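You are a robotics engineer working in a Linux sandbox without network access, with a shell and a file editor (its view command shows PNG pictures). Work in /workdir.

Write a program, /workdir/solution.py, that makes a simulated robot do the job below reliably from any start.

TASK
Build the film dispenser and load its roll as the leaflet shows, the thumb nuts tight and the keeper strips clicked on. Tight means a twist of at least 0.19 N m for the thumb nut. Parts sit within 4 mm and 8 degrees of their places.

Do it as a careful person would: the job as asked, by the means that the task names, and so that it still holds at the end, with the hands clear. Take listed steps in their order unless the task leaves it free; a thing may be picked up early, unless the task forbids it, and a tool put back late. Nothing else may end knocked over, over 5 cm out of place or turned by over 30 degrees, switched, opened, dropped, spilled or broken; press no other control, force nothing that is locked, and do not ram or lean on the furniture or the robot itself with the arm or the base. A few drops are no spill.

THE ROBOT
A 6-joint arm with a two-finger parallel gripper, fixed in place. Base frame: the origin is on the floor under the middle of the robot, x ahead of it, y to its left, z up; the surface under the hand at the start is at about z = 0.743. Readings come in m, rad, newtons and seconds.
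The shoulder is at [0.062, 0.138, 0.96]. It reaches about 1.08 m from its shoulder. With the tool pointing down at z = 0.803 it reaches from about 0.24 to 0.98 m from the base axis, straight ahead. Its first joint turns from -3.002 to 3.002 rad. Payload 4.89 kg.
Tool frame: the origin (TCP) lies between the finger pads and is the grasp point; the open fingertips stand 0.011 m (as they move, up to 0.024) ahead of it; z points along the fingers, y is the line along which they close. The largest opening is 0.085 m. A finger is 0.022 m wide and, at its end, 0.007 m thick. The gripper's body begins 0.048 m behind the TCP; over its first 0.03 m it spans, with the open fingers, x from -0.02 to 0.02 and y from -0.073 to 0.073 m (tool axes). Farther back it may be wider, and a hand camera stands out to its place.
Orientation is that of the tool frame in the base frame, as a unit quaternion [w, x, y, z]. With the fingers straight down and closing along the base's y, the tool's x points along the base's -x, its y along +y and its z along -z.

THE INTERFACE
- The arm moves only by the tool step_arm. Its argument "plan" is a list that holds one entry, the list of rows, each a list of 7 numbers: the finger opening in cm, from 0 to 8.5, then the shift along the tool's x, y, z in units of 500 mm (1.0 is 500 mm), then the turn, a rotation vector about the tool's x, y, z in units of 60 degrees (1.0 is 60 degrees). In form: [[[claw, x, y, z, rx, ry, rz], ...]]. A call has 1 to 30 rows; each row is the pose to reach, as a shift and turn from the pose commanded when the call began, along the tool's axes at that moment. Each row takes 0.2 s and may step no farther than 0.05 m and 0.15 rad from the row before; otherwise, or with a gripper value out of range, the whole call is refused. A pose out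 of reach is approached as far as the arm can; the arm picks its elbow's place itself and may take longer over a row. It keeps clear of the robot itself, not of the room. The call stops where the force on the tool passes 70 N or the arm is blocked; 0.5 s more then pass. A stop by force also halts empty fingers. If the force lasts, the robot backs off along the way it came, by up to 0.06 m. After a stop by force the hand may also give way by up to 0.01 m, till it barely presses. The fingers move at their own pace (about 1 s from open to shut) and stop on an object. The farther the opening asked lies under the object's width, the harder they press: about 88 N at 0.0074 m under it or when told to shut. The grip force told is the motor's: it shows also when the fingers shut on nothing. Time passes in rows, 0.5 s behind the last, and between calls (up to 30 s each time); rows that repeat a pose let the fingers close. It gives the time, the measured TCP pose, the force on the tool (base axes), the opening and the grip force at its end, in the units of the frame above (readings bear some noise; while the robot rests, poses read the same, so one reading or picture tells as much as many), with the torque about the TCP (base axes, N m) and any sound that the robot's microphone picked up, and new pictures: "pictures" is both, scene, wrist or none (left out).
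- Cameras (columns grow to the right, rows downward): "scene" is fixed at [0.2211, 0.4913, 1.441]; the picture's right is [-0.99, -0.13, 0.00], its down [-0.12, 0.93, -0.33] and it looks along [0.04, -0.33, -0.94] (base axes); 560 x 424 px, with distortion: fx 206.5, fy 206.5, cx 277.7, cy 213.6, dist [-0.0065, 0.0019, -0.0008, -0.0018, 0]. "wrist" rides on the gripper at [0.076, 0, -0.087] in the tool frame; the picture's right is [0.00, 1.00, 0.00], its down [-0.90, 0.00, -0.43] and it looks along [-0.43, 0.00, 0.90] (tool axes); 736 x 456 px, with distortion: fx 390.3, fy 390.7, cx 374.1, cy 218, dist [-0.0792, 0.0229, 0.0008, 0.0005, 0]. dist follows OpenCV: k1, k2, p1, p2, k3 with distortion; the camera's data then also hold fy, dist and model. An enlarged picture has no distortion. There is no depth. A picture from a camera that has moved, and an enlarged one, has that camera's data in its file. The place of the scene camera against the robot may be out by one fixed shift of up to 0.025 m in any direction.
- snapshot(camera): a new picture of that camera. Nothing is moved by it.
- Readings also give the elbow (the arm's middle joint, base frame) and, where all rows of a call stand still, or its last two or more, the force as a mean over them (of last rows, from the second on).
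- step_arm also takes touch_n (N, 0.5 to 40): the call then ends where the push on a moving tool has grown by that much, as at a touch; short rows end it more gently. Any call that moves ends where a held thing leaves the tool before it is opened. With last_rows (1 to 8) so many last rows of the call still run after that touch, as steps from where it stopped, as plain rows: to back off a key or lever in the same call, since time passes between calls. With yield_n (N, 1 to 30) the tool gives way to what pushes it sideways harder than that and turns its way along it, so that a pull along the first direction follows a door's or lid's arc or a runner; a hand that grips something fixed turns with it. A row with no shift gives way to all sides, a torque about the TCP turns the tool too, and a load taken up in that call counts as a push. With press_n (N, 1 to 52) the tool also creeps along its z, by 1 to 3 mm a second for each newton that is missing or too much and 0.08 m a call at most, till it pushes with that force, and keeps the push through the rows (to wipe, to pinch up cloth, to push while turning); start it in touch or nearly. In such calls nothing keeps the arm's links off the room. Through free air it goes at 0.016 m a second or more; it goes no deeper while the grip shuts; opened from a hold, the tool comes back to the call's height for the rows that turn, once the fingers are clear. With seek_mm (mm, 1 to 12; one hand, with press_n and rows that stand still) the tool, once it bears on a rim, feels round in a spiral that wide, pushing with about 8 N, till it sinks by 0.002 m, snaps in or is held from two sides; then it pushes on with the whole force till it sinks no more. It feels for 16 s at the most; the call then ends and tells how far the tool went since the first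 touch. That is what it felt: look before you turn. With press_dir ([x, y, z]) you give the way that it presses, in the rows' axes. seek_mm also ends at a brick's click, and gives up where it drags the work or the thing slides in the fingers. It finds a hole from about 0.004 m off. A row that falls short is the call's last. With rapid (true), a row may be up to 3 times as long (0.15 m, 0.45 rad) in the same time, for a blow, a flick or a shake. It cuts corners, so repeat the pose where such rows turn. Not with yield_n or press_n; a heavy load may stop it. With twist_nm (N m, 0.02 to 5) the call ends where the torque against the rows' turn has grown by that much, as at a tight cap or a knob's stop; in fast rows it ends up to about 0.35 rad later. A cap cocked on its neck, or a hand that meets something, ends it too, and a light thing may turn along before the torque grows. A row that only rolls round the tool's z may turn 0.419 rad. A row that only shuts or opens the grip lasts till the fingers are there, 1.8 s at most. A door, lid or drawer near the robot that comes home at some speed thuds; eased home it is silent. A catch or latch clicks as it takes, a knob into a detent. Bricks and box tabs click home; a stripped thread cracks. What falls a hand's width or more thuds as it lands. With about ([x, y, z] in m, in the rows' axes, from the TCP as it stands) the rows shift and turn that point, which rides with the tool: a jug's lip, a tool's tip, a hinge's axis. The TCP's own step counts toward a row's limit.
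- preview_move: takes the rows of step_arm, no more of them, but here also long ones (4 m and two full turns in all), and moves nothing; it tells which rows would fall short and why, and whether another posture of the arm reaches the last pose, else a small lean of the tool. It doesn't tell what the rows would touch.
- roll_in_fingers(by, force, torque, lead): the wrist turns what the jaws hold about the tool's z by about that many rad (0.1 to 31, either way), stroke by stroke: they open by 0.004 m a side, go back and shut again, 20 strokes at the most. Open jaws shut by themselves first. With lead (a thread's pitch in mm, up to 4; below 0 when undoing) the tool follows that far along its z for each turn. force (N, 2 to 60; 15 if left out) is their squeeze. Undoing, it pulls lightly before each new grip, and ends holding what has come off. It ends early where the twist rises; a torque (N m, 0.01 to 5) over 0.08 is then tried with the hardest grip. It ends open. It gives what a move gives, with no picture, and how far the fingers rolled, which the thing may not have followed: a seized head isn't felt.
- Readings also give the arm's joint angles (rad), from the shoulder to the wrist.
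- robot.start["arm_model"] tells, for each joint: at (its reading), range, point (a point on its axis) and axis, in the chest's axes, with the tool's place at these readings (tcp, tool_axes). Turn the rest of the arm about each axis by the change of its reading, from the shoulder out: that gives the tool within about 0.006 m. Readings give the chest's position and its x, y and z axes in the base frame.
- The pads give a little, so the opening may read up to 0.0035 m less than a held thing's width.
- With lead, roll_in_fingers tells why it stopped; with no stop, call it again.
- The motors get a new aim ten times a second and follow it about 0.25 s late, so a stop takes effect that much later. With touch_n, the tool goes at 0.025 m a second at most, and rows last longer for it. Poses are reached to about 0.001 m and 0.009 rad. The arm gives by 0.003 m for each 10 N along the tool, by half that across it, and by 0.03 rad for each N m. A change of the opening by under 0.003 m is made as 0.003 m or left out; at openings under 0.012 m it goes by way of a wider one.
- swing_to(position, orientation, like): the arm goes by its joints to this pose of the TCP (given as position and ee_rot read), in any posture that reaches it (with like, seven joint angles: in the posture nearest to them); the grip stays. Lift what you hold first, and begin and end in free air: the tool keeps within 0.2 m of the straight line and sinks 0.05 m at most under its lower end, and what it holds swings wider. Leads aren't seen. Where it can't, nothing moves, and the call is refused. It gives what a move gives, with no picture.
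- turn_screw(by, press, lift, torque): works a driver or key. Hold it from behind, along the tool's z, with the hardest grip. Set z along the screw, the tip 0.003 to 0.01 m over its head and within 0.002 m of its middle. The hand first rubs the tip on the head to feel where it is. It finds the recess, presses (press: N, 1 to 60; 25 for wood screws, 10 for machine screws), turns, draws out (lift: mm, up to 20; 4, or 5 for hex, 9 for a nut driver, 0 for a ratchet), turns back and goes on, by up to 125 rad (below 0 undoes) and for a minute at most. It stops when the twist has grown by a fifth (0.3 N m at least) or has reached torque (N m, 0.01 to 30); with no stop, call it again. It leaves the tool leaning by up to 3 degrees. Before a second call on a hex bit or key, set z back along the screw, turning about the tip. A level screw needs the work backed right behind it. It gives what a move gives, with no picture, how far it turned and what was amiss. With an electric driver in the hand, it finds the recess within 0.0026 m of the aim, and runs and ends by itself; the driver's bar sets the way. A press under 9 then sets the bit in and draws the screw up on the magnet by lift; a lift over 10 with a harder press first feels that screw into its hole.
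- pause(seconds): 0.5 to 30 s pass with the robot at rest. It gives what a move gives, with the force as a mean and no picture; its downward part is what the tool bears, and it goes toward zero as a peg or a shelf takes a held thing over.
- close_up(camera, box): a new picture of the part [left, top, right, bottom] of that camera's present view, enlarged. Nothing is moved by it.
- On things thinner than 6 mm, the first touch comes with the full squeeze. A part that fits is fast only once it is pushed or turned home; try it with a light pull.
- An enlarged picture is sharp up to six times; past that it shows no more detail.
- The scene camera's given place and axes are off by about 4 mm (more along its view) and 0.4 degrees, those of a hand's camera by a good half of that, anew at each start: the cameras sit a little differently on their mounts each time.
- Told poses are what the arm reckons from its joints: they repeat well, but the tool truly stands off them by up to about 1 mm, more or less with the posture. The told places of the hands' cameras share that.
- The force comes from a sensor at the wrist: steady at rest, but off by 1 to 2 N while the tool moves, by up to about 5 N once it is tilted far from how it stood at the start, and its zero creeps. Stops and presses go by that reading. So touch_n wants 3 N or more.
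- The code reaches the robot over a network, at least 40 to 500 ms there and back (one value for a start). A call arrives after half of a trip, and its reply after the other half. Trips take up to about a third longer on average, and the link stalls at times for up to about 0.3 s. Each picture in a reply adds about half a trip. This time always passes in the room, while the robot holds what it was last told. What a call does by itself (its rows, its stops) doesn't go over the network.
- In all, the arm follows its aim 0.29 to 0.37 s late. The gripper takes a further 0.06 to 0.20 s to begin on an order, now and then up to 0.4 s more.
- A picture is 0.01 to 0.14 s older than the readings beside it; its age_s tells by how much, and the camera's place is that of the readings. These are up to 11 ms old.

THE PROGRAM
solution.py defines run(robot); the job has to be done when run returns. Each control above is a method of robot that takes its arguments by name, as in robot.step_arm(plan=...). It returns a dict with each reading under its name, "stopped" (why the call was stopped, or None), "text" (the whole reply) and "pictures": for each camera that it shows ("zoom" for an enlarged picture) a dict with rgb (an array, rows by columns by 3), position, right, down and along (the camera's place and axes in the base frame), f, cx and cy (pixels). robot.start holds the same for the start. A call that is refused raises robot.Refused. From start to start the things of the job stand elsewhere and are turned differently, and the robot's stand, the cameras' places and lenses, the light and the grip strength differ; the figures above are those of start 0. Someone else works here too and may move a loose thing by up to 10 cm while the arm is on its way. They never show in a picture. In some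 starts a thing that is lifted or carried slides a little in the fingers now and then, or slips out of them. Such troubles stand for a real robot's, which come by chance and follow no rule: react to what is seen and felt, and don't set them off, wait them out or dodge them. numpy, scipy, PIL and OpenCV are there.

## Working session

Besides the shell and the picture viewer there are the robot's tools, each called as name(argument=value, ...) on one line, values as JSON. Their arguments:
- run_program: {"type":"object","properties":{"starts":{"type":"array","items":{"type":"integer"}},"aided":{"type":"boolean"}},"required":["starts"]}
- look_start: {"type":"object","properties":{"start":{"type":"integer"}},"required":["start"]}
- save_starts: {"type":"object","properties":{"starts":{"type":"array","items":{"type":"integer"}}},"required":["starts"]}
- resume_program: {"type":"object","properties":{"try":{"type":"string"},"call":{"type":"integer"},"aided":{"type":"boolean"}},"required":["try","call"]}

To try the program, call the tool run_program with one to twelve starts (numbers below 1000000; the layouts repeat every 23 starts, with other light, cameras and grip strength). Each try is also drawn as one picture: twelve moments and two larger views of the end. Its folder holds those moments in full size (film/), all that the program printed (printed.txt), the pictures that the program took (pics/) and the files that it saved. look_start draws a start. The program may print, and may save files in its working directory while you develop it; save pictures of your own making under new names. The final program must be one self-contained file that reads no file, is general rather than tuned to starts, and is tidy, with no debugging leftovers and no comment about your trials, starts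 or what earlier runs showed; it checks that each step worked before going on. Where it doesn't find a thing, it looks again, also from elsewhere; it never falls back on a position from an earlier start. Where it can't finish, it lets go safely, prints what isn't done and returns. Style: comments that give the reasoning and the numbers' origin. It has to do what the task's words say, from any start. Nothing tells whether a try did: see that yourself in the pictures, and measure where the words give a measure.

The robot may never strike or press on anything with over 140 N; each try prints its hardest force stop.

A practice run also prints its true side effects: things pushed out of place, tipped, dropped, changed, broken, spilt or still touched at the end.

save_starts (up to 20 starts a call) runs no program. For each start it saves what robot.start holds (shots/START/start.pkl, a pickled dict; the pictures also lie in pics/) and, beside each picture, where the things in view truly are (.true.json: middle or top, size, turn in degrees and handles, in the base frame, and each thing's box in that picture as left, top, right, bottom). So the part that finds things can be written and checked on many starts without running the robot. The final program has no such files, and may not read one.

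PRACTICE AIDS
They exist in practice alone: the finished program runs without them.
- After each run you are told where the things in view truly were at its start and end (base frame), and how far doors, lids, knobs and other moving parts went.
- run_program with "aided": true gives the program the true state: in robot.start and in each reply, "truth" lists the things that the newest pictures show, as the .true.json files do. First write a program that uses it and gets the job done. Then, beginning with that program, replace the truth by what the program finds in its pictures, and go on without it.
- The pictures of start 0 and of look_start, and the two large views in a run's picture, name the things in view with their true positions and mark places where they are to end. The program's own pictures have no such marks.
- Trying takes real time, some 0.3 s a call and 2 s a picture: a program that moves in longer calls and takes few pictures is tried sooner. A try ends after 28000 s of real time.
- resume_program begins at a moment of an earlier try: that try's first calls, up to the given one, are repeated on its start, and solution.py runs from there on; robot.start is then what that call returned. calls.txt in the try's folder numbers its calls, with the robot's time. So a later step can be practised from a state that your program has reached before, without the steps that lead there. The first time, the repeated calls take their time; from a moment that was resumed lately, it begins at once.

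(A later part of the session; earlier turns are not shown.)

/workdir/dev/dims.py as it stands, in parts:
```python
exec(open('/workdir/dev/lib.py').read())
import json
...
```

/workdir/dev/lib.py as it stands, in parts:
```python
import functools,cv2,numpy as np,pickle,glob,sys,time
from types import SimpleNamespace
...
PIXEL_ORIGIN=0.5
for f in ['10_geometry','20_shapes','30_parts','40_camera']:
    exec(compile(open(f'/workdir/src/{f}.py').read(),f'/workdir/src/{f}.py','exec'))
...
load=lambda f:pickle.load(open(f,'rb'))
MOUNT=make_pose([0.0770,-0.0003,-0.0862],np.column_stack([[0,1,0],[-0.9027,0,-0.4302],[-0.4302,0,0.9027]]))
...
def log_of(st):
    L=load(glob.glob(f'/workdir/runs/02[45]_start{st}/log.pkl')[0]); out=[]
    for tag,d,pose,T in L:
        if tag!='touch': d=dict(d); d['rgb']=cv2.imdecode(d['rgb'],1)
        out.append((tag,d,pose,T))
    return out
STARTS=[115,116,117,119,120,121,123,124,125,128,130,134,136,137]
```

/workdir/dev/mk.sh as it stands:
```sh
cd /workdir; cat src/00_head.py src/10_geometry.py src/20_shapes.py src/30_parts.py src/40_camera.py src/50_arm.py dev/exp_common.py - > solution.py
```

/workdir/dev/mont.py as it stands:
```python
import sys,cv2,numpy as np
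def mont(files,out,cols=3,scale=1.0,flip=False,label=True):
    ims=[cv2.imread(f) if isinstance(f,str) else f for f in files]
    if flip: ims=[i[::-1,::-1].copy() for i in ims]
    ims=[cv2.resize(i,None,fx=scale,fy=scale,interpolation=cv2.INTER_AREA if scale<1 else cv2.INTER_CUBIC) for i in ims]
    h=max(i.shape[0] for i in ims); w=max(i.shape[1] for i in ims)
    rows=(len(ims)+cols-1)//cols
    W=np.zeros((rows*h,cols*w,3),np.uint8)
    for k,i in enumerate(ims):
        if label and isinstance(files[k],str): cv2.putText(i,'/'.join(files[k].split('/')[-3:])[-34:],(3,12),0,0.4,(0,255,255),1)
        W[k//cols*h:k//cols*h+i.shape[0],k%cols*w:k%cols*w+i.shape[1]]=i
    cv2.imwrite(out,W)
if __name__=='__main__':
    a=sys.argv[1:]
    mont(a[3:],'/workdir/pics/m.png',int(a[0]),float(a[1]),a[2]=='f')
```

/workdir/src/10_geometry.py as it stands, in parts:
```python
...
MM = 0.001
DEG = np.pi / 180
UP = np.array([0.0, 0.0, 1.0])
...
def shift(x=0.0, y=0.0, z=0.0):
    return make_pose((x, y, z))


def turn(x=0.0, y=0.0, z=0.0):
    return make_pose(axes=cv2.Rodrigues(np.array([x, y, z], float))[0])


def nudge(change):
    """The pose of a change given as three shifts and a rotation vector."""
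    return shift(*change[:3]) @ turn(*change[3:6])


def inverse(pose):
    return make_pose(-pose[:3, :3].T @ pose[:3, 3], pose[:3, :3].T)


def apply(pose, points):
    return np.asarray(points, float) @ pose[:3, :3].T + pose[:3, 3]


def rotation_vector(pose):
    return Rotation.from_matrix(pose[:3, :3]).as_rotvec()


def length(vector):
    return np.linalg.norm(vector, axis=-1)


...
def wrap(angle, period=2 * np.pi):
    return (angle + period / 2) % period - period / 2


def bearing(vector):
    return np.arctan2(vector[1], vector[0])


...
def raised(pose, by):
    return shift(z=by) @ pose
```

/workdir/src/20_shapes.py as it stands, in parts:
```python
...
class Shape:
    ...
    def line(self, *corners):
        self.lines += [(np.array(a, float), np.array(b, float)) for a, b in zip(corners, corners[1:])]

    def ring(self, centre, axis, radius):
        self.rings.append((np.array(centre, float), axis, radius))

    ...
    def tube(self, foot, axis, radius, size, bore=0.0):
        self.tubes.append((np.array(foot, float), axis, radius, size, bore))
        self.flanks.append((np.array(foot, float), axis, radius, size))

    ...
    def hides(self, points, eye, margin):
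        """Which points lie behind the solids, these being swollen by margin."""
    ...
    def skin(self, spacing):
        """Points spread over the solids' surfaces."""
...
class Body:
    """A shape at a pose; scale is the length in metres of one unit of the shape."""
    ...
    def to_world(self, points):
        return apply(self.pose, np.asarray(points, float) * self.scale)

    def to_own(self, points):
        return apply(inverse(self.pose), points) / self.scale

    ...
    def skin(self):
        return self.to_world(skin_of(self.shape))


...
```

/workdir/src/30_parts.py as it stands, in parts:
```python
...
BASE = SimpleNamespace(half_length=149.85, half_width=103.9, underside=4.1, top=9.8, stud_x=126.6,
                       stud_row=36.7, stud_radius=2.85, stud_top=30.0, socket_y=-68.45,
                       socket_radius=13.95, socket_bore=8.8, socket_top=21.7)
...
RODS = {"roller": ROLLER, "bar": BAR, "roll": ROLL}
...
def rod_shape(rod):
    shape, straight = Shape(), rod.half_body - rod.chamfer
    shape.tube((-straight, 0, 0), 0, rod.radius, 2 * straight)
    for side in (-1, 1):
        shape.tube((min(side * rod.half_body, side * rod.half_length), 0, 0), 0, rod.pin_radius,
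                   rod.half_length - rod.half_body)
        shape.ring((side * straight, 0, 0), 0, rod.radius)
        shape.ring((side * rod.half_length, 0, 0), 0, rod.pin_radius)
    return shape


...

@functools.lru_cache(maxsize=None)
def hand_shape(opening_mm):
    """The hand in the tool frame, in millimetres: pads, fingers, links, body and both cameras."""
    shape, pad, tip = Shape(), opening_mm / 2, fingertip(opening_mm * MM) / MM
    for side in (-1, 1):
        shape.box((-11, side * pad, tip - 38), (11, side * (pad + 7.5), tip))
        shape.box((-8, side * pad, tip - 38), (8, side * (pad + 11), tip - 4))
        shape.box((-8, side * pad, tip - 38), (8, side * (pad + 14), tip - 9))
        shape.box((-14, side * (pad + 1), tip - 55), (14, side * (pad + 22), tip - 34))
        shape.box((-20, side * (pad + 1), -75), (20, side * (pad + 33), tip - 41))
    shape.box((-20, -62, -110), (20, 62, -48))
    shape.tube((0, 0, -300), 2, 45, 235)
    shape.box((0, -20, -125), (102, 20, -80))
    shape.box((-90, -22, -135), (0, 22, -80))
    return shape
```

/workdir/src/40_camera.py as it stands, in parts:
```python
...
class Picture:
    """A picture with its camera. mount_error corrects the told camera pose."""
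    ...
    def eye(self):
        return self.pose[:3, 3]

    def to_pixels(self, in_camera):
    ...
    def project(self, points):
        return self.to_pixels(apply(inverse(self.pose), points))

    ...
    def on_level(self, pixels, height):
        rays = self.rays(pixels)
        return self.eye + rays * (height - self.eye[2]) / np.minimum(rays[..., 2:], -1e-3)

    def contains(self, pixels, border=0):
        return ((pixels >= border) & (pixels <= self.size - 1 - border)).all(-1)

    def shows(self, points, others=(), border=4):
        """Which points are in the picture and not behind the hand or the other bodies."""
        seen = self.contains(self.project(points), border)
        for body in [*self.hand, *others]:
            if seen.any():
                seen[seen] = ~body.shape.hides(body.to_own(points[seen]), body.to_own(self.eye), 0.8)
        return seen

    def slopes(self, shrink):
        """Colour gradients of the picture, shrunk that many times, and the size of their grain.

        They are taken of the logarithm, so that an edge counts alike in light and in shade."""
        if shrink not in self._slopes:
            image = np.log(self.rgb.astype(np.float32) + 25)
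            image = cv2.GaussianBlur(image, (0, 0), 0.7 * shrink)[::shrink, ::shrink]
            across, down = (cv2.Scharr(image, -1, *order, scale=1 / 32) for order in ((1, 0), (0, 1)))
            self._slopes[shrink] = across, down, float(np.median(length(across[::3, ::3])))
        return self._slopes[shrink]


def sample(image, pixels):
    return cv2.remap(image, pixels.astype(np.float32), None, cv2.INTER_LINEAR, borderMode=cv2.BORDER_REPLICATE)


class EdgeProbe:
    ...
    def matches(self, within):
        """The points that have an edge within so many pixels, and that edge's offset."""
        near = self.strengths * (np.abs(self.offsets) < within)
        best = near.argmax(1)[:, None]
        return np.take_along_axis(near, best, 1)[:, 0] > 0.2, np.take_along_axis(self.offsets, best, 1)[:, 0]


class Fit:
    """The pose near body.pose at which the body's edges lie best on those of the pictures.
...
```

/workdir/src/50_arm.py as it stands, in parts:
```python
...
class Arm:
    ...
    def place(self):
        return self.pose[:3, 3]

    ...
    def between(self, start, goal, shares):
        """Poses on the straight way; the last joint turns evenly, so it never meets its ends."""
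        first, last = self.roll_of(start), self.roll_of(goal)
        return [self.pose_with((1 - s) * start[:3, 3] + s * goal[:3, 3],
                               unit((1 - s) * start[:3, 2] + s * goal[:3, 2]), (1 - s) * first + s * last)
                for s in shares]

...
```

View /workdir/pics/m.png

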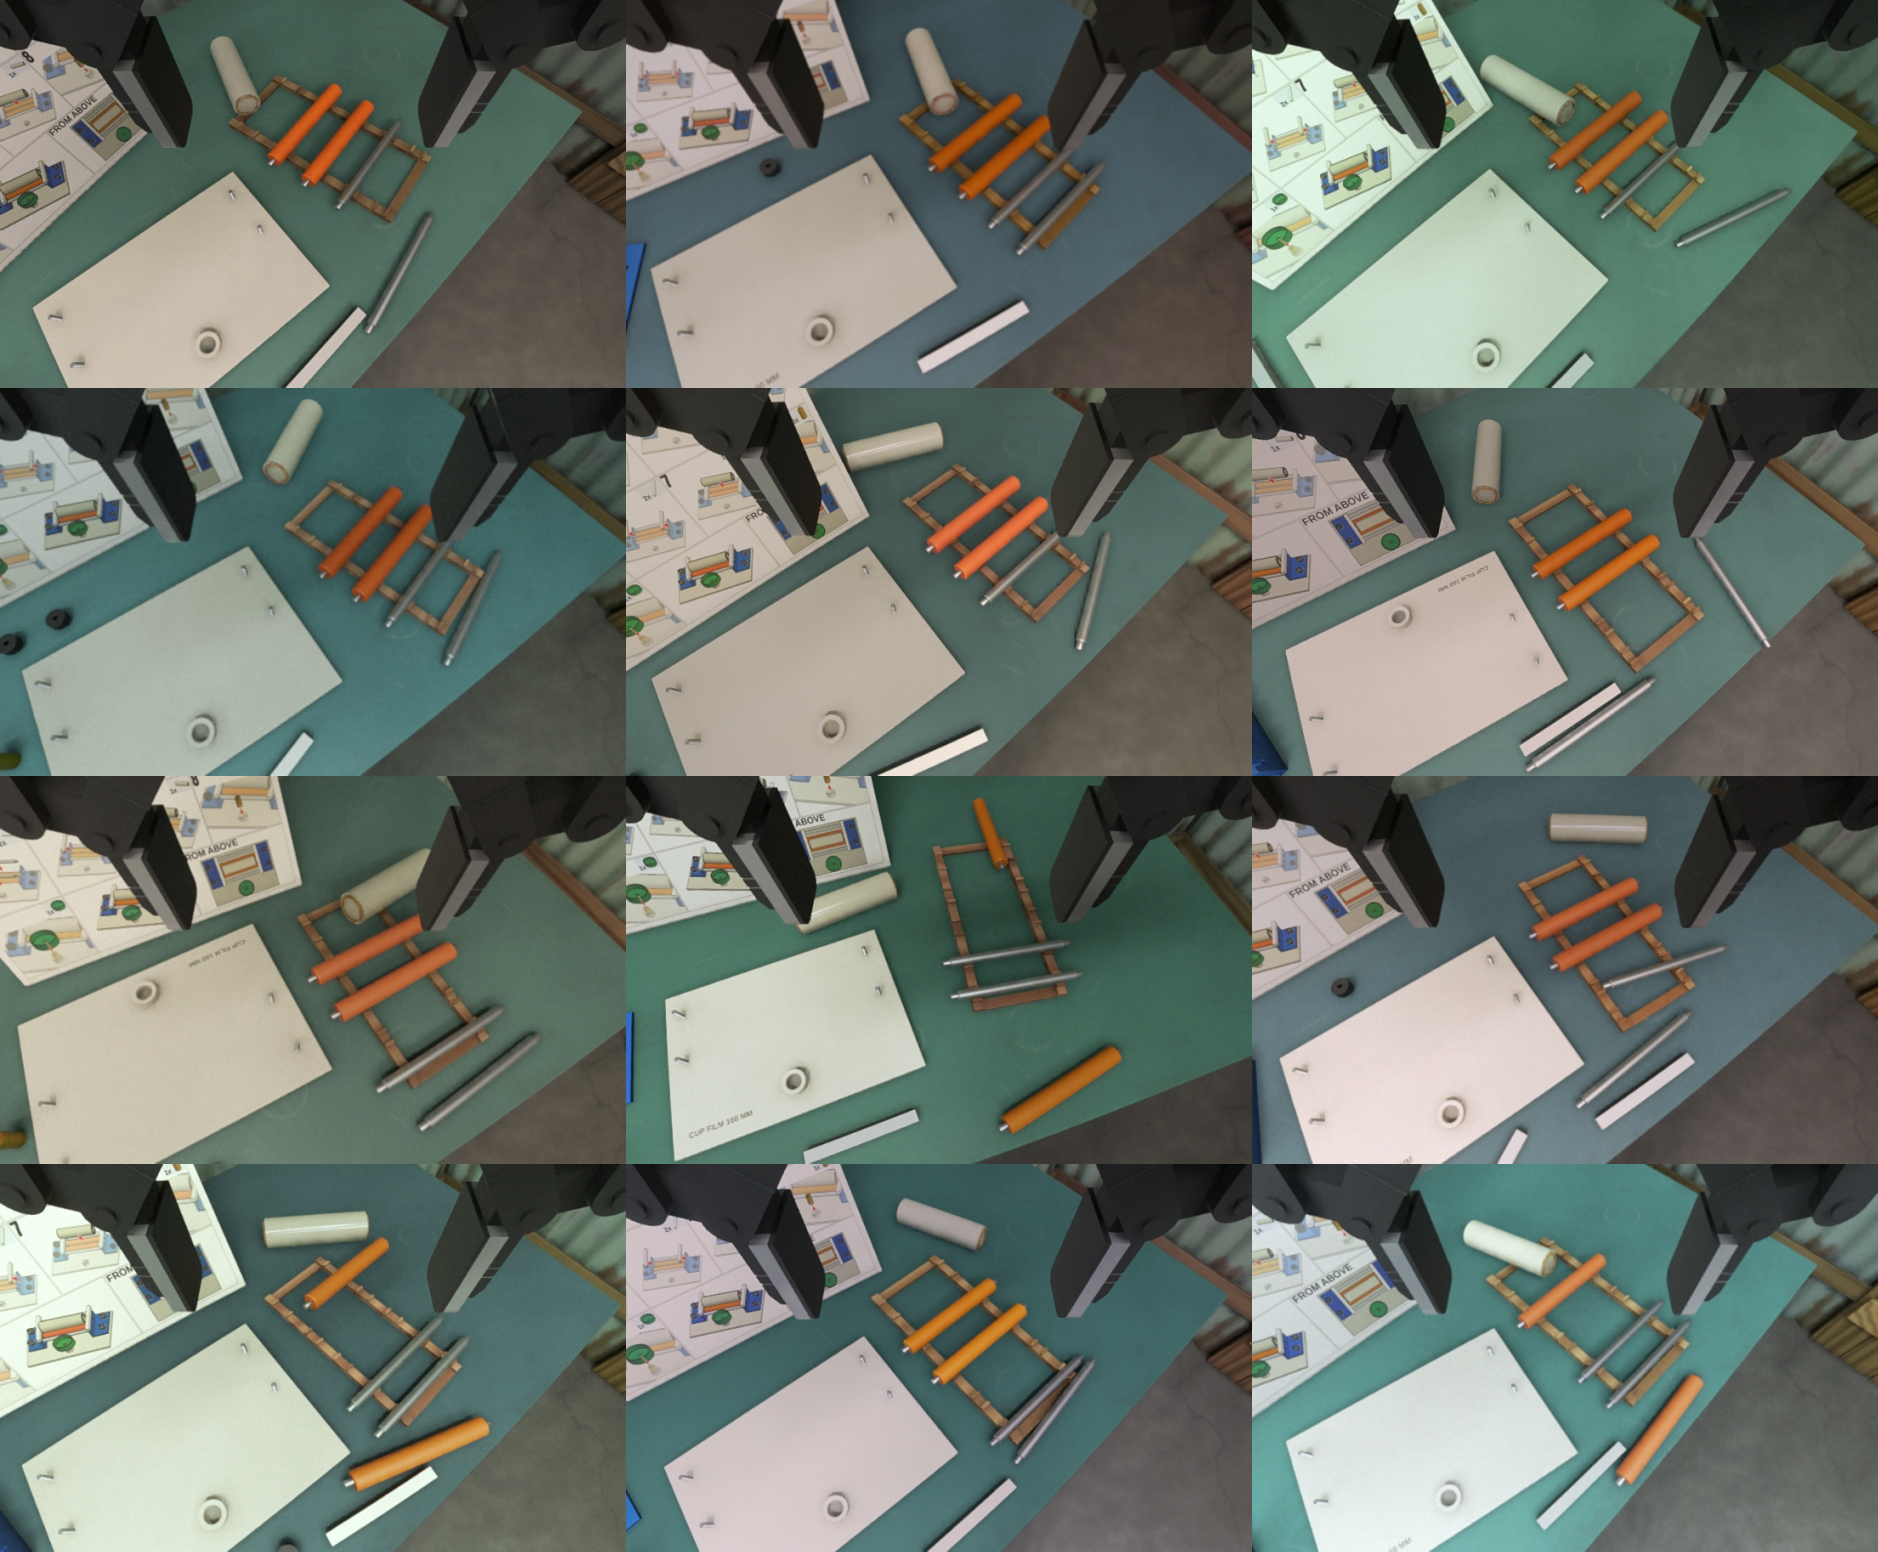

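```bash
cd /workdir; python3 - <<'EOF'
import re
s=open('src/30_parts.py').read()
s=s.replace('''        shape.ring((side * straight, 0, 0), 0, rod.radius)
        shape.ring((side * rod.half_length, 0, 0), 0, rod.pin_radius)
''','''        shape.ring((side * rod.half_body, 0, 0), 0, rod.radius - rod.chamfer)
        shape.ring((side * rod.half_length, 0, 0), 0, rod.pin_radius - 0.5)
''')
s=s.replace('''@functools.lru_cache(maxsize=None)
def hand_shape(opening_mm):
    """The hand in the tool frame, in millimetres: pads, fingers, links, body and both cameras."""
''','''@functools.lru_cache(maxsize=None)
def hand_shape(opening_mm, fingers_only=False):
    """The hand in the tool frame, in millimetres: pads, fingers, links, body and both cameras."""
''')
s=s.replace('''    shape.box((-20, -62, -110), (20, 62, -48))
    shape.tube((0, 0, -300), 2, 45, 235)
    shape.box((0, -20, -125), (102, 20, -80))
    shape.box((-90, -22, -135), (0, 22, -80))
''','''    if not fingers_only:
        shape.box((-20, -62, -110), (20, 62, -48))
        shape.tube((0, 0, -300), 2, 45, 235)
        shape.box((0, -20, -125), (102, 20, -80))
        shape.box((-90, -22, -135), (0, 22, -80))
''')
open('src/30_parts.py','w').write(s)
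EOF
cat > src/45_finding.py <<'EOF'
# --------------------------------------------------------------------------
# Finding things in a picture.
# --------------------------------------------------------------------------

class TopView:
    """A picture seen from straight above: a square of cells on the level plane through centre."""

    def __init__(self, picture, centre, radius, cell):
        self.centre, self.cell, self.middle = np.array(centre, float), cell, int(radius / cell)
        across, along = np.meshgrid(*2 * [np.arange(-self.middle, self.middle + 1) * cell])
        self.points = self.centre + np.dstack([across, along, 0 * across])
        self.pixels = picture.project(self.points)
        self.seen = (picture.contains(self.pixels) & (np.hypot(across, along) < radius)
                     & (sample(picture.hand_mask, self.pixels) == 0))

    def of(self, image):
        return sample(image, self.pixels) * self.seen

    def patches(self, likeness, size, turns, least, most):
        """Up to most patches of this length and width that stand out in the map likeness (0 to 1).

        A patch scores its mean likeness, less that just beside it and that just beyond its ends,
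        so a larger or longer area of the same colour scores low. Gives (score, pose) for each."""
        long, wide = (2 * int(round(side / self.cell / 2 - 0.5)) + 1 for side in size)
        rim = 2 * max(2, int(8 * MM / self.cell))
        found, likeness = [], likeness.astype(np.float32)
        while len(found) < most and likeness.sum() > least * long * wide:
            best = (least, None, None)
            for angle in np.arange(turns) * np.pi / turns:
                spin = cv2.getRotationMatrix2D((self.middle, self.middle), angle / DEG, 1)
                spun = cv2.warpAffine(likeness, spin, likeness.shape)
                inside, wider, longer = (cv2.boxFilter(spun, -1, box, normalize=False)
                                         for box in ((long, wide), (long, wide + rim), (long + rim, wide)))
                score = inside / (long * wide) - (0.6 * (wider - inside) / long + 0.4 * (longer - inside) / wide) / rim
                _, top, _, at = cv2.minMaxLoc(score)
                if top > best[0]:
                    best = (top, angle, cv2.invertAffineTransform(spin) @ (*at, 1))
            score, angle, at = best
            if at is None:
                break
            found.append((score, shift(*self.centre) @ shift(*(at - self.middle) * self.cell) @ turn(z=angle)))
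            outline = cv2.boxPoints((tuple(at), (long + 2, wide + 2), angle / DEG))
            cv2.fillConvexPoly(likeness, outline.round().astype(np.int32), 0)
        return found


def ramp(value, low, high):
    """0 at low, 1 at high, even between."""
    return np.clip((value - low) / (high - low), 0, 1)


def spot_base(picture, centre, scales):
    """Poses and scales at which a pale plate of the base's proportions lies in the picture."""
    view = TopView(picture, centre, 0.48, 4 * MM)
    # The base is pale in all three colours and the table is not, whatever the colour cast.
    dullest = view.of(picture.rgb.min(2).astype(np.float32))
    dark, pale = np.percentile(dullest[view.seen], [25, 93])
    likeness = ramp(dullest, 0.7 * dark + 0.3 * pale, 0.45 * dark + 0.55 * pale + 1)
    found = [(score, Body("base", raised(pose, -BASE.top * scale), scale)) for scale in scales
             for score, pose in view.patches(likeness, 2 * scale * np.array([BASE.half_length, BASE.half_width]),
                                             45, 0.5, 1)]
    return max(found, key=lambda entry: entry[0], default=(0, None))


def calibrate(base, mount_error, fits, touched=None):
    """The base's pose and scale and the camera's mount error that explain all these fits at once.

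    touched is a point of the plate's top that the fingertips have felt."""
    edges = []
    for probe in (fit.probes[0] for fit in fits):
        on_edge, offsets = probe.matches(1.5)
        pixels = probe.pixels + offsets[:, None] * probe.normals
        edges.append((probe.picture, probe.points[on_edge], pixels[on_edge], probe.normals[on_edge]))

    def changed(x):
        return Body("base", base.pose @ nudge(x[:6]), base.scale * (1 + x[6])), mount_error @ nudge(x[7:])

    def misses(x):
        body, error = changed(x)
        # In pixels; the other terms are weighed so that their usual error counts as one pixel.
        terms = [((picture.to_pixels(apply(inverse(picture.told @ error), body.to_world(points))) - pixels)
                  * normals).sum(1) for picture, points, pixels, normals in edges]
        terms += [error[:3, 3] / (6 * MM), rotation_vector(error) / 0.008, body.pose[2, :2] / 0.002,
                  (body.place - base.place) / 0.03]
        if touched is not None:
            terms.append(np.full(100, body.to_own(touched)[2] - BASE.top))
        return np.concatenate(terms)

    return changed(least_squares(misses, np.zeros(13), x_scale=MM, loss="soft_l1", f_scale=0.5).x)


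EOF
python3 - <<'EOF'
s=open('/workdir/src/40_camera.py').read()
s=s.replace('''    def slopes(self, shrink):''','''    @functools.cached_property
    def hand_mask(self):
        mask = np.zeros(self.rgb.shape[:2], np.uint8)
        for body in self.hand:
            for low, high in body.shape.boxes:
                grid = np.stack(np.meshgrid(*np.linspace(low - 1, high + 1, 4).T), -1).reshape(-1, 3)
                cv2.fillConvexPoly(mask, cv2.convexHull(self.project(body.to_world(grid)).astype(np.int32)), 255)
        return mask

    def slopes(self, shrink):''')
open('/workdir/src/40_camera.py','w').write(s)
s=open('/workdir/dev/lib.py').read()
s=s.replace("'40_camera']","'40_camera','45_finding']").replace("import functools,","import itertools,functools,")
open('/workdir/dev/lib.py','w').write(s)
EOF
cat > dev/cal2.py <<'EOF'
exec(open('/workdir/dev/lib.py').read())
SC={0:.9957,1:1.0724,2:1.0062,3:1.0713,4:1.081,5:1.1142,6:1.1343,7:1.0045,8:1.0767,9:1.0205,10:1.1495,11:1.0022,12:.9945,13:.997,14:1.0704,15:1.0699,16:1.0265,17:1.0902,18:1.0069,19:1.1459,20:1.0273,21:1.0169,22:1.0456}
B=eval(open('/workdir/dev/bases.txt').read())
def P(l,C=np.eye(4)): return Picture(l[1],C,[Body('hand',l[2],MM,hand_shape(85,True))])
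out={}
for st in STARTS:
    L=log_of(st); tb=B[st%23]; line=[]
    for l in L[:5]:
        p=P(l); t=time.time(); c=p.on_level(p.centre,0.753)
        sc,b=spot_base(p,c,np.geomspace(0.92,1.24,6)*MM)
        if b is None: line.append('-'); continue
        f=Fit(b,[p],[.006,.006,.012,0,0,.03]); line.append(f'{sc:.2f}/{f.support:.2f}/{f.share_seen:.2f}/{length(f.body.place[:2]-tb[:2])*1000:.0f}')
    print(st,line,round(time.time()-t,2))
    base=f.body; C=np.eye(4); 
    Z=[l for l in L if l[0]=='calz']
    two=[Fit(base.at(base.pose@turn(z=a)),[P(Z[0])],[.002,.002,.003,0,0,.01]) for a in (0,np.pi)]
    base=max(two,key=lambda f:f.support).body
    tl=[l for l in L if l[0]=='touch'][0]; touched=tl[2][:3,3]-UP*0.0245
    for name,views in (('z',Z),('n',[l for l in L if l[0]=='cal'])):
        fits=[]; b=base; C=np.eye(4)
        for l in views:
            fits.append(Fit(b,[P(l,C)],[.005,.005,.007,.006,.006,.01])); b,C=calibrate(b,C,fits)
        fits=[Fit(b,[P(l,C)],[.001,.001,.001,.002,.002,.003]) for l in views]
        b0,C0=calibrate(b,C,fits); b,C=calibrate(b,C,fits,touched)
        fits=[Fit(b,[P(l,C)],[.001,.001,.001,0,0,.003]) for l in views]
        print('   ',name,[round(float(f.support),2) for f in two],np.array([f.support for f in fits]).round(2),'ds%%%.2f'%((b.scale*1000/SC[st%23]-1)*100),'dp',(b.place*1000-np.array(tb)[[0,1,3]]*1000).round(1),'yaw %.1f'%wrap(bearing(b.pose[:3,0])/DEG-tb[2],360),'tilt',(b.pose[2,:2]*1000).round(1),'touch %.1f %.1f'%(b0.to_own(touched)[2]-BASE.top,(tl[1]-tl[2][2,3])*1000),'C',(MOUNT[:3,:3]@C[:3,3]*1000).round(1),'res %.2f'%max(length(f.change[:3])*1000 for f in fits))
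        if name=='z': out[st]=(b.pose,b.scale,C)
pickle.dump(out,open('/workdir/dev/cal.pkl','wb'))
EOF
python3 dev/cal2.py
```

```text
115 ['-', '0.56/0.06/0.61/121', '0.91/0.78/1.00/7', '0.82/0.83/0.89/13', '0.93/0.79/1.00/5'] 0.25
    z [0.77, 0.96] [0.96 0.97 0.94 0.95 0.94] ds%-0.01 dp [ 0.7  0.  -0.1] yaw 0.1 tilt [0.9 0.8] touch -1.2 0.0 C [-4.  -0.2 -0.4] res 0.36
    n [0.77, 0.96] [0.97 0.95 0.93 0.86 0.91] ds%-0.06 dp [ 0.7 -0.1 -0.2] yaw 0.1 tilt [1.7 1.4] touch -0.7 0.0 C [-4.2 -0.1 -0. ] res 0.41
116 ['0.56/0.53/0.52/488', '0.59/0.49/0.55/70', '0.86/0.77/0.99/7', '0.69/0.80/0.89/10', '0.83/0.78/1.00/5'] 0.26
    z [0.77, 0.95] [0.95 0.97 0.93 0.88 0.96] ds%-0.11 dp [0.4 0.4 0.9] yaw 0.4 tilt [0.9 1.2] touch 0.0 0.0 C [ 2.3  0.1 -6.7] res 0.32
    n [0.77, 0.95] [0.97 0.96 0.91 0.95 0.94] ds%0.07 dp [0.4 0.3 0.9] yaw 0.3 tilt [0.7 2.6] touch -0.1 0.0 C [ 2.2  0.3 -7.1] res 0.40
117 ['0.53/0.61/0.48/486', '0.66/0.46/0.66/34', '0.92/0.79/0.99/8', '0.78/0.76/0.93/11', '0.92/0.79/1.00/5'] 0.2
    z [0.78, 0.96] [0.97 0.98 0.94 0.92 0.96] ds%-0.30 dp [ 0.3  0.9 -0. ] yaw -0.2 tilt [-0.8  2.8] touch -1.9 0.0 C [-1.   0.1  0.7] res 0.45
    n [0.78, 0.96] [0.97 0.92 0.92 0.91 0.94] ds%-0.33 dp [ 0.3  0.9 -0.1] yaw -0.3 tilt [-0.4  4.1] touch -1.6 0.0 C [-1.1  0.2  1.2] res 0.57
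119 ['-', '0.56/0.42/0.71/176', '0.84/0.66/0.94/5', '0.64/0.68/0.84/8', '0.92/0.77/1.00/4'] 0.2
    z [0.78, 0.95] [0.96 0.96 0.94 0.87 0.93] ds%-0.07 dp [ 1.4 -0.6  0.6] yaw 0.3 tilt [1.7 1.5] touch -1.0 0.0 C [-0.4  0.4 -0.5] res 0.33
    n [0.78, 0.95] [0.95 0.91 0.93 0.87 0.92] ds%0.07 dp [ 1.3 -0.7  0.5] yaw 0.1 tilt [2.7 2.3] touch -1.4 0.0 C [-0.5  0.5 -0.7] res 0.38
120 ['0.53/0.17/0.79/633', '0.60/0.05/0.72/169', '0.79/0.69/0.94/18', '0.56/0.28/0.39/323', '0.91/0.77/1.00/2'] 0.2
    z [0.79, 0.96] [0.97 0.98 0.96 0.96 0.95] ds%-0.10 dp [ 0.6 -0.3 -0.5] yaw -0.1 tilt [-0.9  2.2] touch -1.4 0.3 C [-0.7 -0.3 -0.5] res 0.32
    n [0.79, 0.96] [0.94 0.98 0.94 0.95 0.93] ds%0.04 dp [ 0.6 -0.3 -0.6] yaw -0.1 tilt [-0.3  2.3] touch -1.9 0.3 C [-0.8 -0.4 -0.7] res 0.33
121 ['0.81/0.54/0.72/7', '0.81/0.53/0.72/7', '0.81/0.51/0.72/7', '0.70/0.69/0.90/9', '0.91/0.77/1.00/4'] 0.21
    z [0.79, 0.95] [0.95 0.98 0.93 0.97 0.93] ds%-0.11 dp [-0.  -0.6 -0.5] yaw 0.5 tilt [1.6 1.1] touch 0.2 0.0 C [-5.5  1.9  3.8] res 0.35
    n [0.79, 0.95] [0.95 0.96 0.93 0.94 0.88] ds%0.02 dp [-0.  -0.7 -0.5] yaw 0.4 tilt [1.7 1.5] touch -0.4 0.0 C [-5.6  1.9  3.5] res 0.39
123 ['-', '0.53/0.04/0.78/118', '0.82/0.69/0.95/24', '0.71/0.71/0.84/10', '0.90/0.77/1.00/4'] 0.21
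    z [0.78, 0.96] [0.96 0.98 0.96 0.86 0.96] ds%0.05 dp [0.9 0.1 0.5] yaw 0.5 tilt [-0.1  2.7] touch -0.5 0.0 C [-2.6  0.8  1.7] res 0.38
    n [0.78, 0.96] [0.97 0.96 0.94 0.94 0.93] ds%0.21 dp [0.9 0.  0.5] yaw 0.3 tilt [-0.1  3.7] touch -0.8 0.0 C [-2.7  1.   1.3] res 0.31
124 ['0.53/0.52/0.45/485', '0.60/0.07/0.83/94', '0.85/0.87/0.92/4', '0.67/0.80/0.87/5', '0.91/0.96/1.00/2'] 0.21
    z [0.97, 0.77] [0.97 0.99 0.98 0.91 0.98] ds%-0.03 dp [-0.5  0.2  0.2] yaw 0.3 tilt [-0.5  0.7] touch 0.7 0.1 C [-2.5  0.4  0.9] res 0.27
    n [0.97, 0.77] [0.97 0.93 0.95 0.81 0.93] ds%0.11 dp [-0.6  0.2  0.3] yaw 0.3 tilt [-0.6  0.2] touch 0.1 0.1 C [-2.5  0.3  0.6] res 0.23
125 ['-', '0.59/0.39/0.77/261', '0.72/0.42/0.76/78', '0.68/0.49/0.85/79', '0.89/0.94/0.99/3'] 0.22
    z [0.95, 0.78] [0.95 1.   0.97 0.79 0.94] ds%-0.10 dp [-0.2 -0.1 -0.3] yaw -0.3 tilt [-0.2 -0.1] touch -0.8 0.0 C [-1.3  0.2 -3.8] res 0.33
    n [0.95, 0.78] [0.94 0.93 0.97 0.87 0.91] ds%0.24 dp [-0.1 -0.1 -0.4] yaw -0.5 tilt [-0.  -0.3] touch -1.2 0.0 C [-1.   0.4 -4.6] res 0.38
128 ['0.90/0.77/0.98/7', '0.78/0.68/0.87/11', '0.64/0.44/0.78/578', '-', '0.90/0.78/1.00/5'] 0.21
    z [0.77, 0.96] [0.98 0.98 0.97 0.96 0.94] ds%-0.06 dp [-0.1 -0.4  0. ] yaw 0.1 tilt [-0.7  2.6] touch 0.9 0.0 C [-3.5  0.1  3. ] res 0.35
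    n [0.77, 0.96] [0.95 0.95 0.95 0.96 0.89] ds%-0.18 dp [-0.1 -0.4  0.1] yaw 0.1 tilt [-0.5  2.1] touch 1.2 0.0 C [-3.7  0.   3.5] res 0.48
130 ['0.66/0.72/0.83/9', '0.60/0.41/0.72/244', '0.89/0.76/0.90/6', '0.73/0.75/0.90/8', '0.93/0.77/1.00/3'] 0.22
    z [0.78, 0.96] [0.96 0.97 0.95 0.89 0.96] ds%0.05 dp [0.  0.3 0.3] yaw 0.5 tilt [0.3 1.8] touch -0.6 0.0 C [-3.3  0.1  0.7] res 0.42
    n [0.78, 0.96] [0.96 0.95 0.92 0.96 0.89] ds%-0.04 dp [0.  0.2 0.3] yaw 0.4 tilt [-0.   2.8] touch -0.5 0.0 C [-3.7  0.1  1.1] res 0.45
134 ['-', '0.63/0.53/0.71/48', '0.88/0.70/0.94/5', '0.71/0.67/0.90/9', '0.91/0.77/1.00/3'] 0.22
    z [0.79, 0.96] [0.96 0.96 0.96 0.98 0.97] ds%-0.21 dp [-0.9  0.4  0.5] yaw -0.0 tilt [ 0.1 -0.2] touch 0.0 0.1 C [-0.9  2.8  0.3] res 0.19
    n [0.79, 0.96] [0.96 0.95 0.92 0.95 0.93] ds%0.11 dp [-0.9  0.3  0.5] yaw -0.2 tilt [0.2 0.3] touch -0.9 0.1 C [-1.   3.  -0.6] res 0.27
136 ['-', '-', '0.83/0.67/0.93/3', '0.55/0.71/0.83/8', '0.92/0.77/1.00/4'] 0.23
    z [0.77, 0.96] [0.97 0.97 0.95 0.82 0.96] ds%-0.22 dp [-0.1 -0.6  0.3] yaw 0.3 tilt [0.2 1.5] touch -0.7 0.0 C [-3.1  1.7 -0.4] res 0.34
    n [0.77, 0.96] [0.98 0.94 0.92 0.96 0.93] ds%-0.06 dp [-0.1 -0.6  0.3] yaw 0.3 tilt [0.9 2. ] touch -0.9 0.0 C [-3.1  1.7 -0.6] res 0.30
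137 ['-', '0.63/0.03/0.70/67', '0.85/0.76/0.97/14', '0.74/0.60/0.91/12', '0.86/0.77/1.00/1'] 0.22
    z [0.78, 0.96] [0.96 0.97 0.92 0.94 0.93] ds%0.23 dp [-0.6 -0.1 -0.2] yaw 0.3 tilt [ 0.8 -2.4] touch -0.3 0.1 C [ 2.3 -0.2 -5.5] res 0.56
    n [0.78, 0.96] [0.95 0.89 0.91 0.84 0.91] ds%0.52 dp [-0.6 -0.2 -0.2] yaw 0.3 tilt [ 1.2 -0.2] touch -1.1 0.1 C [ 2.4 -0.1 -6.2] res 0.59
```

```bash
cd /workdir; cat >> dev/lib.py <<'EOF'
NAME={'base':'dispenser base','cheek':'side cheek','nut':'thumb nut','keeper':'keeper strip','post':'dish post','dish':'cup dish','roller':'cradle roller','bar':'guide bar','roll':'narrow film roll'}
KIND={v:k for k,v in NAME.items()}
def true_body(kind,t,S):
    z=t['centre'][2] if kind in RODS else t['foot_top_z'][0]
    return Body(kind,shift(*t['centre'][:2],z)@turn(z=(t['yaw']-(90 if kind in('cheek','keeper') else 0))*DEG),S)
def P(l,C=np.eye(4)): return Picture(l[1],C,[Body('hand',l[2],MM,hand_shape(85,True))])
def world_of(st):
    L=log_of(st); bp,S,C=load('/workdir/dev/cal.pkl')[st]; T={}
    for l in L:
        if l[0]!='touch':
            for t in l[3] or []:
                if t['name'] in KIND and t['name']!='dispenser base': T[t['name'],round(t['centre'][0],2),round(t['centre'][1],2)]=t
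    parts=[]
    for t in T.values():
        b=true_body(KIND[t['name']],t,S); b.truth=t
        if not any(o.kind==b.kind and length(o.place-b.place)<0.008 for o in parts): parts.append(b)
    return L,Body('base',bp,S),C,parts
EOF
cat > dev/col.py <<'EOF'
exec(open('/workdir/dev/lib.py').read())
R={}; ims=[]
for st in STARTS:
    L,base,C,parts=world_of(st)
    p=P([l for l in L if l[0]=='cal'][0],C)
    g=np.stack(np.meshgrid(np.linspace(-110,110,12),np.linspace(-40,90,8),[BASE.top]),-1).reshape(-1,3)
    white=np.median(sample(p.rgb,p.project(base.to_world(g))[None])[0],0)
    acc={}
    for l in L:
        if l[0]!='survey': continue
        p=P(l,C); im=np.log(p.rgb/white+0.03).astype(np.float32)
        v=TopView(p,p.on_level(p.centre,base.place[2]),0.25,0.004); c=sample(im,v.pixels)[v.seen]; tb=np.median(c[c[:,1]-c[:,0]>0.1],0)
        acc.setdefault('table',[]).append(c[c[:,1]-c[:,0]>0.1][::20]-tb[1])
        for b in parts+[base]:
            pts=b.skin() if b.kind!='base' else base.to_world(g); core=p.project(b.to_world(b.to_own(pts)*np.array([.8,.6,1 if b.kind not in RODS else .6])))
            ok=p.shows(pts)&~b.shape.hides(b.to_own(pts),b.to_own(p.eye),-0.3)
            if p.shows(pts).mean()>.9: acc.setdefault(b.kind,[]).append(sample(im,core[ok][None])[0]-tb[1])
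    for k,c in acc.items():
        c=np.vstack(c); f=np.column_stack([c[:,0]-c[:,1],c[:,2]-c[:,1],c.max(1)]); R.setdefault(k,[]).append(np.percentile(f,[15,50,85],axis=0))
    print(st,white,len(parts),end='; ')
    p=P([l for l in L if l[0]=='survey'][0],C); ims.append(np.ascontiguousarray(np.clip(p.rgb/white*white.mean(),0,255).astype(np.uint8)[::-1,::-1,::-1]))
print()
for k,r in R.items():
    r=np.array(r); print(k.ljust(7),*['%s lo %.2f med %.2f..%.2f hi %.2f |'%(n,r[:,0,i].min(),r[:,1,i].min(),r[:,1,i].max(),r[:,2,i].max()) for i,n in enumerate(('r-g','b-g','max'))])
mont(ims[2:11],'/workdir/pics/m.png',3,0.8)
EOF
python3 dev/col.py
```

```text
115 [148.5 141.  133.5] 15; 116 [184. 160. 149.] 15; 117 [186. 176. 155.] 15; 119 [161. 150. 135.] 15; 120 [197. 217. 190.] 15; 121 [153. 161. 145.] 15; 123 [166.  156.  140.5] 15; 124 [216. 198. 189.] 15; 125 [194. 186. 165.] 15; 128 [196.  197.  179.5] 15; 130 [224.  208.  197.5] 15; 134 [199.  207.  183.5] 15; 136 [186.5 177.  176. ] 15; 137 [214.5 221.  216. ] 15; 
table   r-g lo -0.49 med -0.46..-0.25 hi -0.23 | b-g lo -0.07 med -0.05..0.16 hi 0.17 | max lo -0.18 med 0.01..0.18 hi 0.33 |
cheek   r-g lo -0.81 med -0.74..-0.32 hi -0.30 | b-g lo 0.44 med 0.49..0.76 hi 0.80 | max lo -0.23 med 0.02..0.55 hi 0.67 |
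nut     r-g lo -0.17 med -0.06..-0.01 hi 0.00 | b-g lo 0.02 med 0.05..0.11 hi 0.12 | max lo -1.24 med -0.71..-0.28 hi -0.17 |
keeper  r-g lo -0.04 med -0.04..0.01 hi 0.01 | b-g lo 0.02 med 0.02..0.10 hi 0.10 | max lo 0.36 med 0.47..0.93 hi 0.99 |
post    r-g lo -0.15 med 0.05..0.23 hi 0.33 | b-g lo -1.53 med -1.06..-0.61 hi -0.26 | max lo -1.00 med -0.73..0.40 hi 0.56 |
dish    r-g lo -0.99 med -0.92..-0.46 hi -0.38 | b-g lo -0.82 med -0.77..-0.28 hi -0.22 | max lo -0.25 med 0.01..0.21 hi 0.34 |
base    r-g lo -0.01 med -0.01..0.01 hi 0.01 | b-g lo -0.03 med -0.00..0.03 hi 0.05 | max lo 0.33 med 0.41..0.75 hi 0.88 |
roller  r-g lo 0.30 med 0.39..0.74 hi 0.78 | b-g lo -1.94 med -1.73..-0.44 hi -0.35 | max lo 0.37 med 0.48..0.82 hi 0.86 |
bar     r-g lo -0.08 med -0.05..-0.02 hi 0.02 | b-g lo -0.01 med 0.01..0.07 hi 0.09 | max lo -0.22 med -0.06..0.34 hi 0.70 |
roll    r-g lo -0.04 med -0.04..0.02 hi 0.04 | b-g lo -0.10 med -0.09..-0.01 hi 0.02 | max lo 0.20 med 0.32..0.70 hi 0.77 |
```

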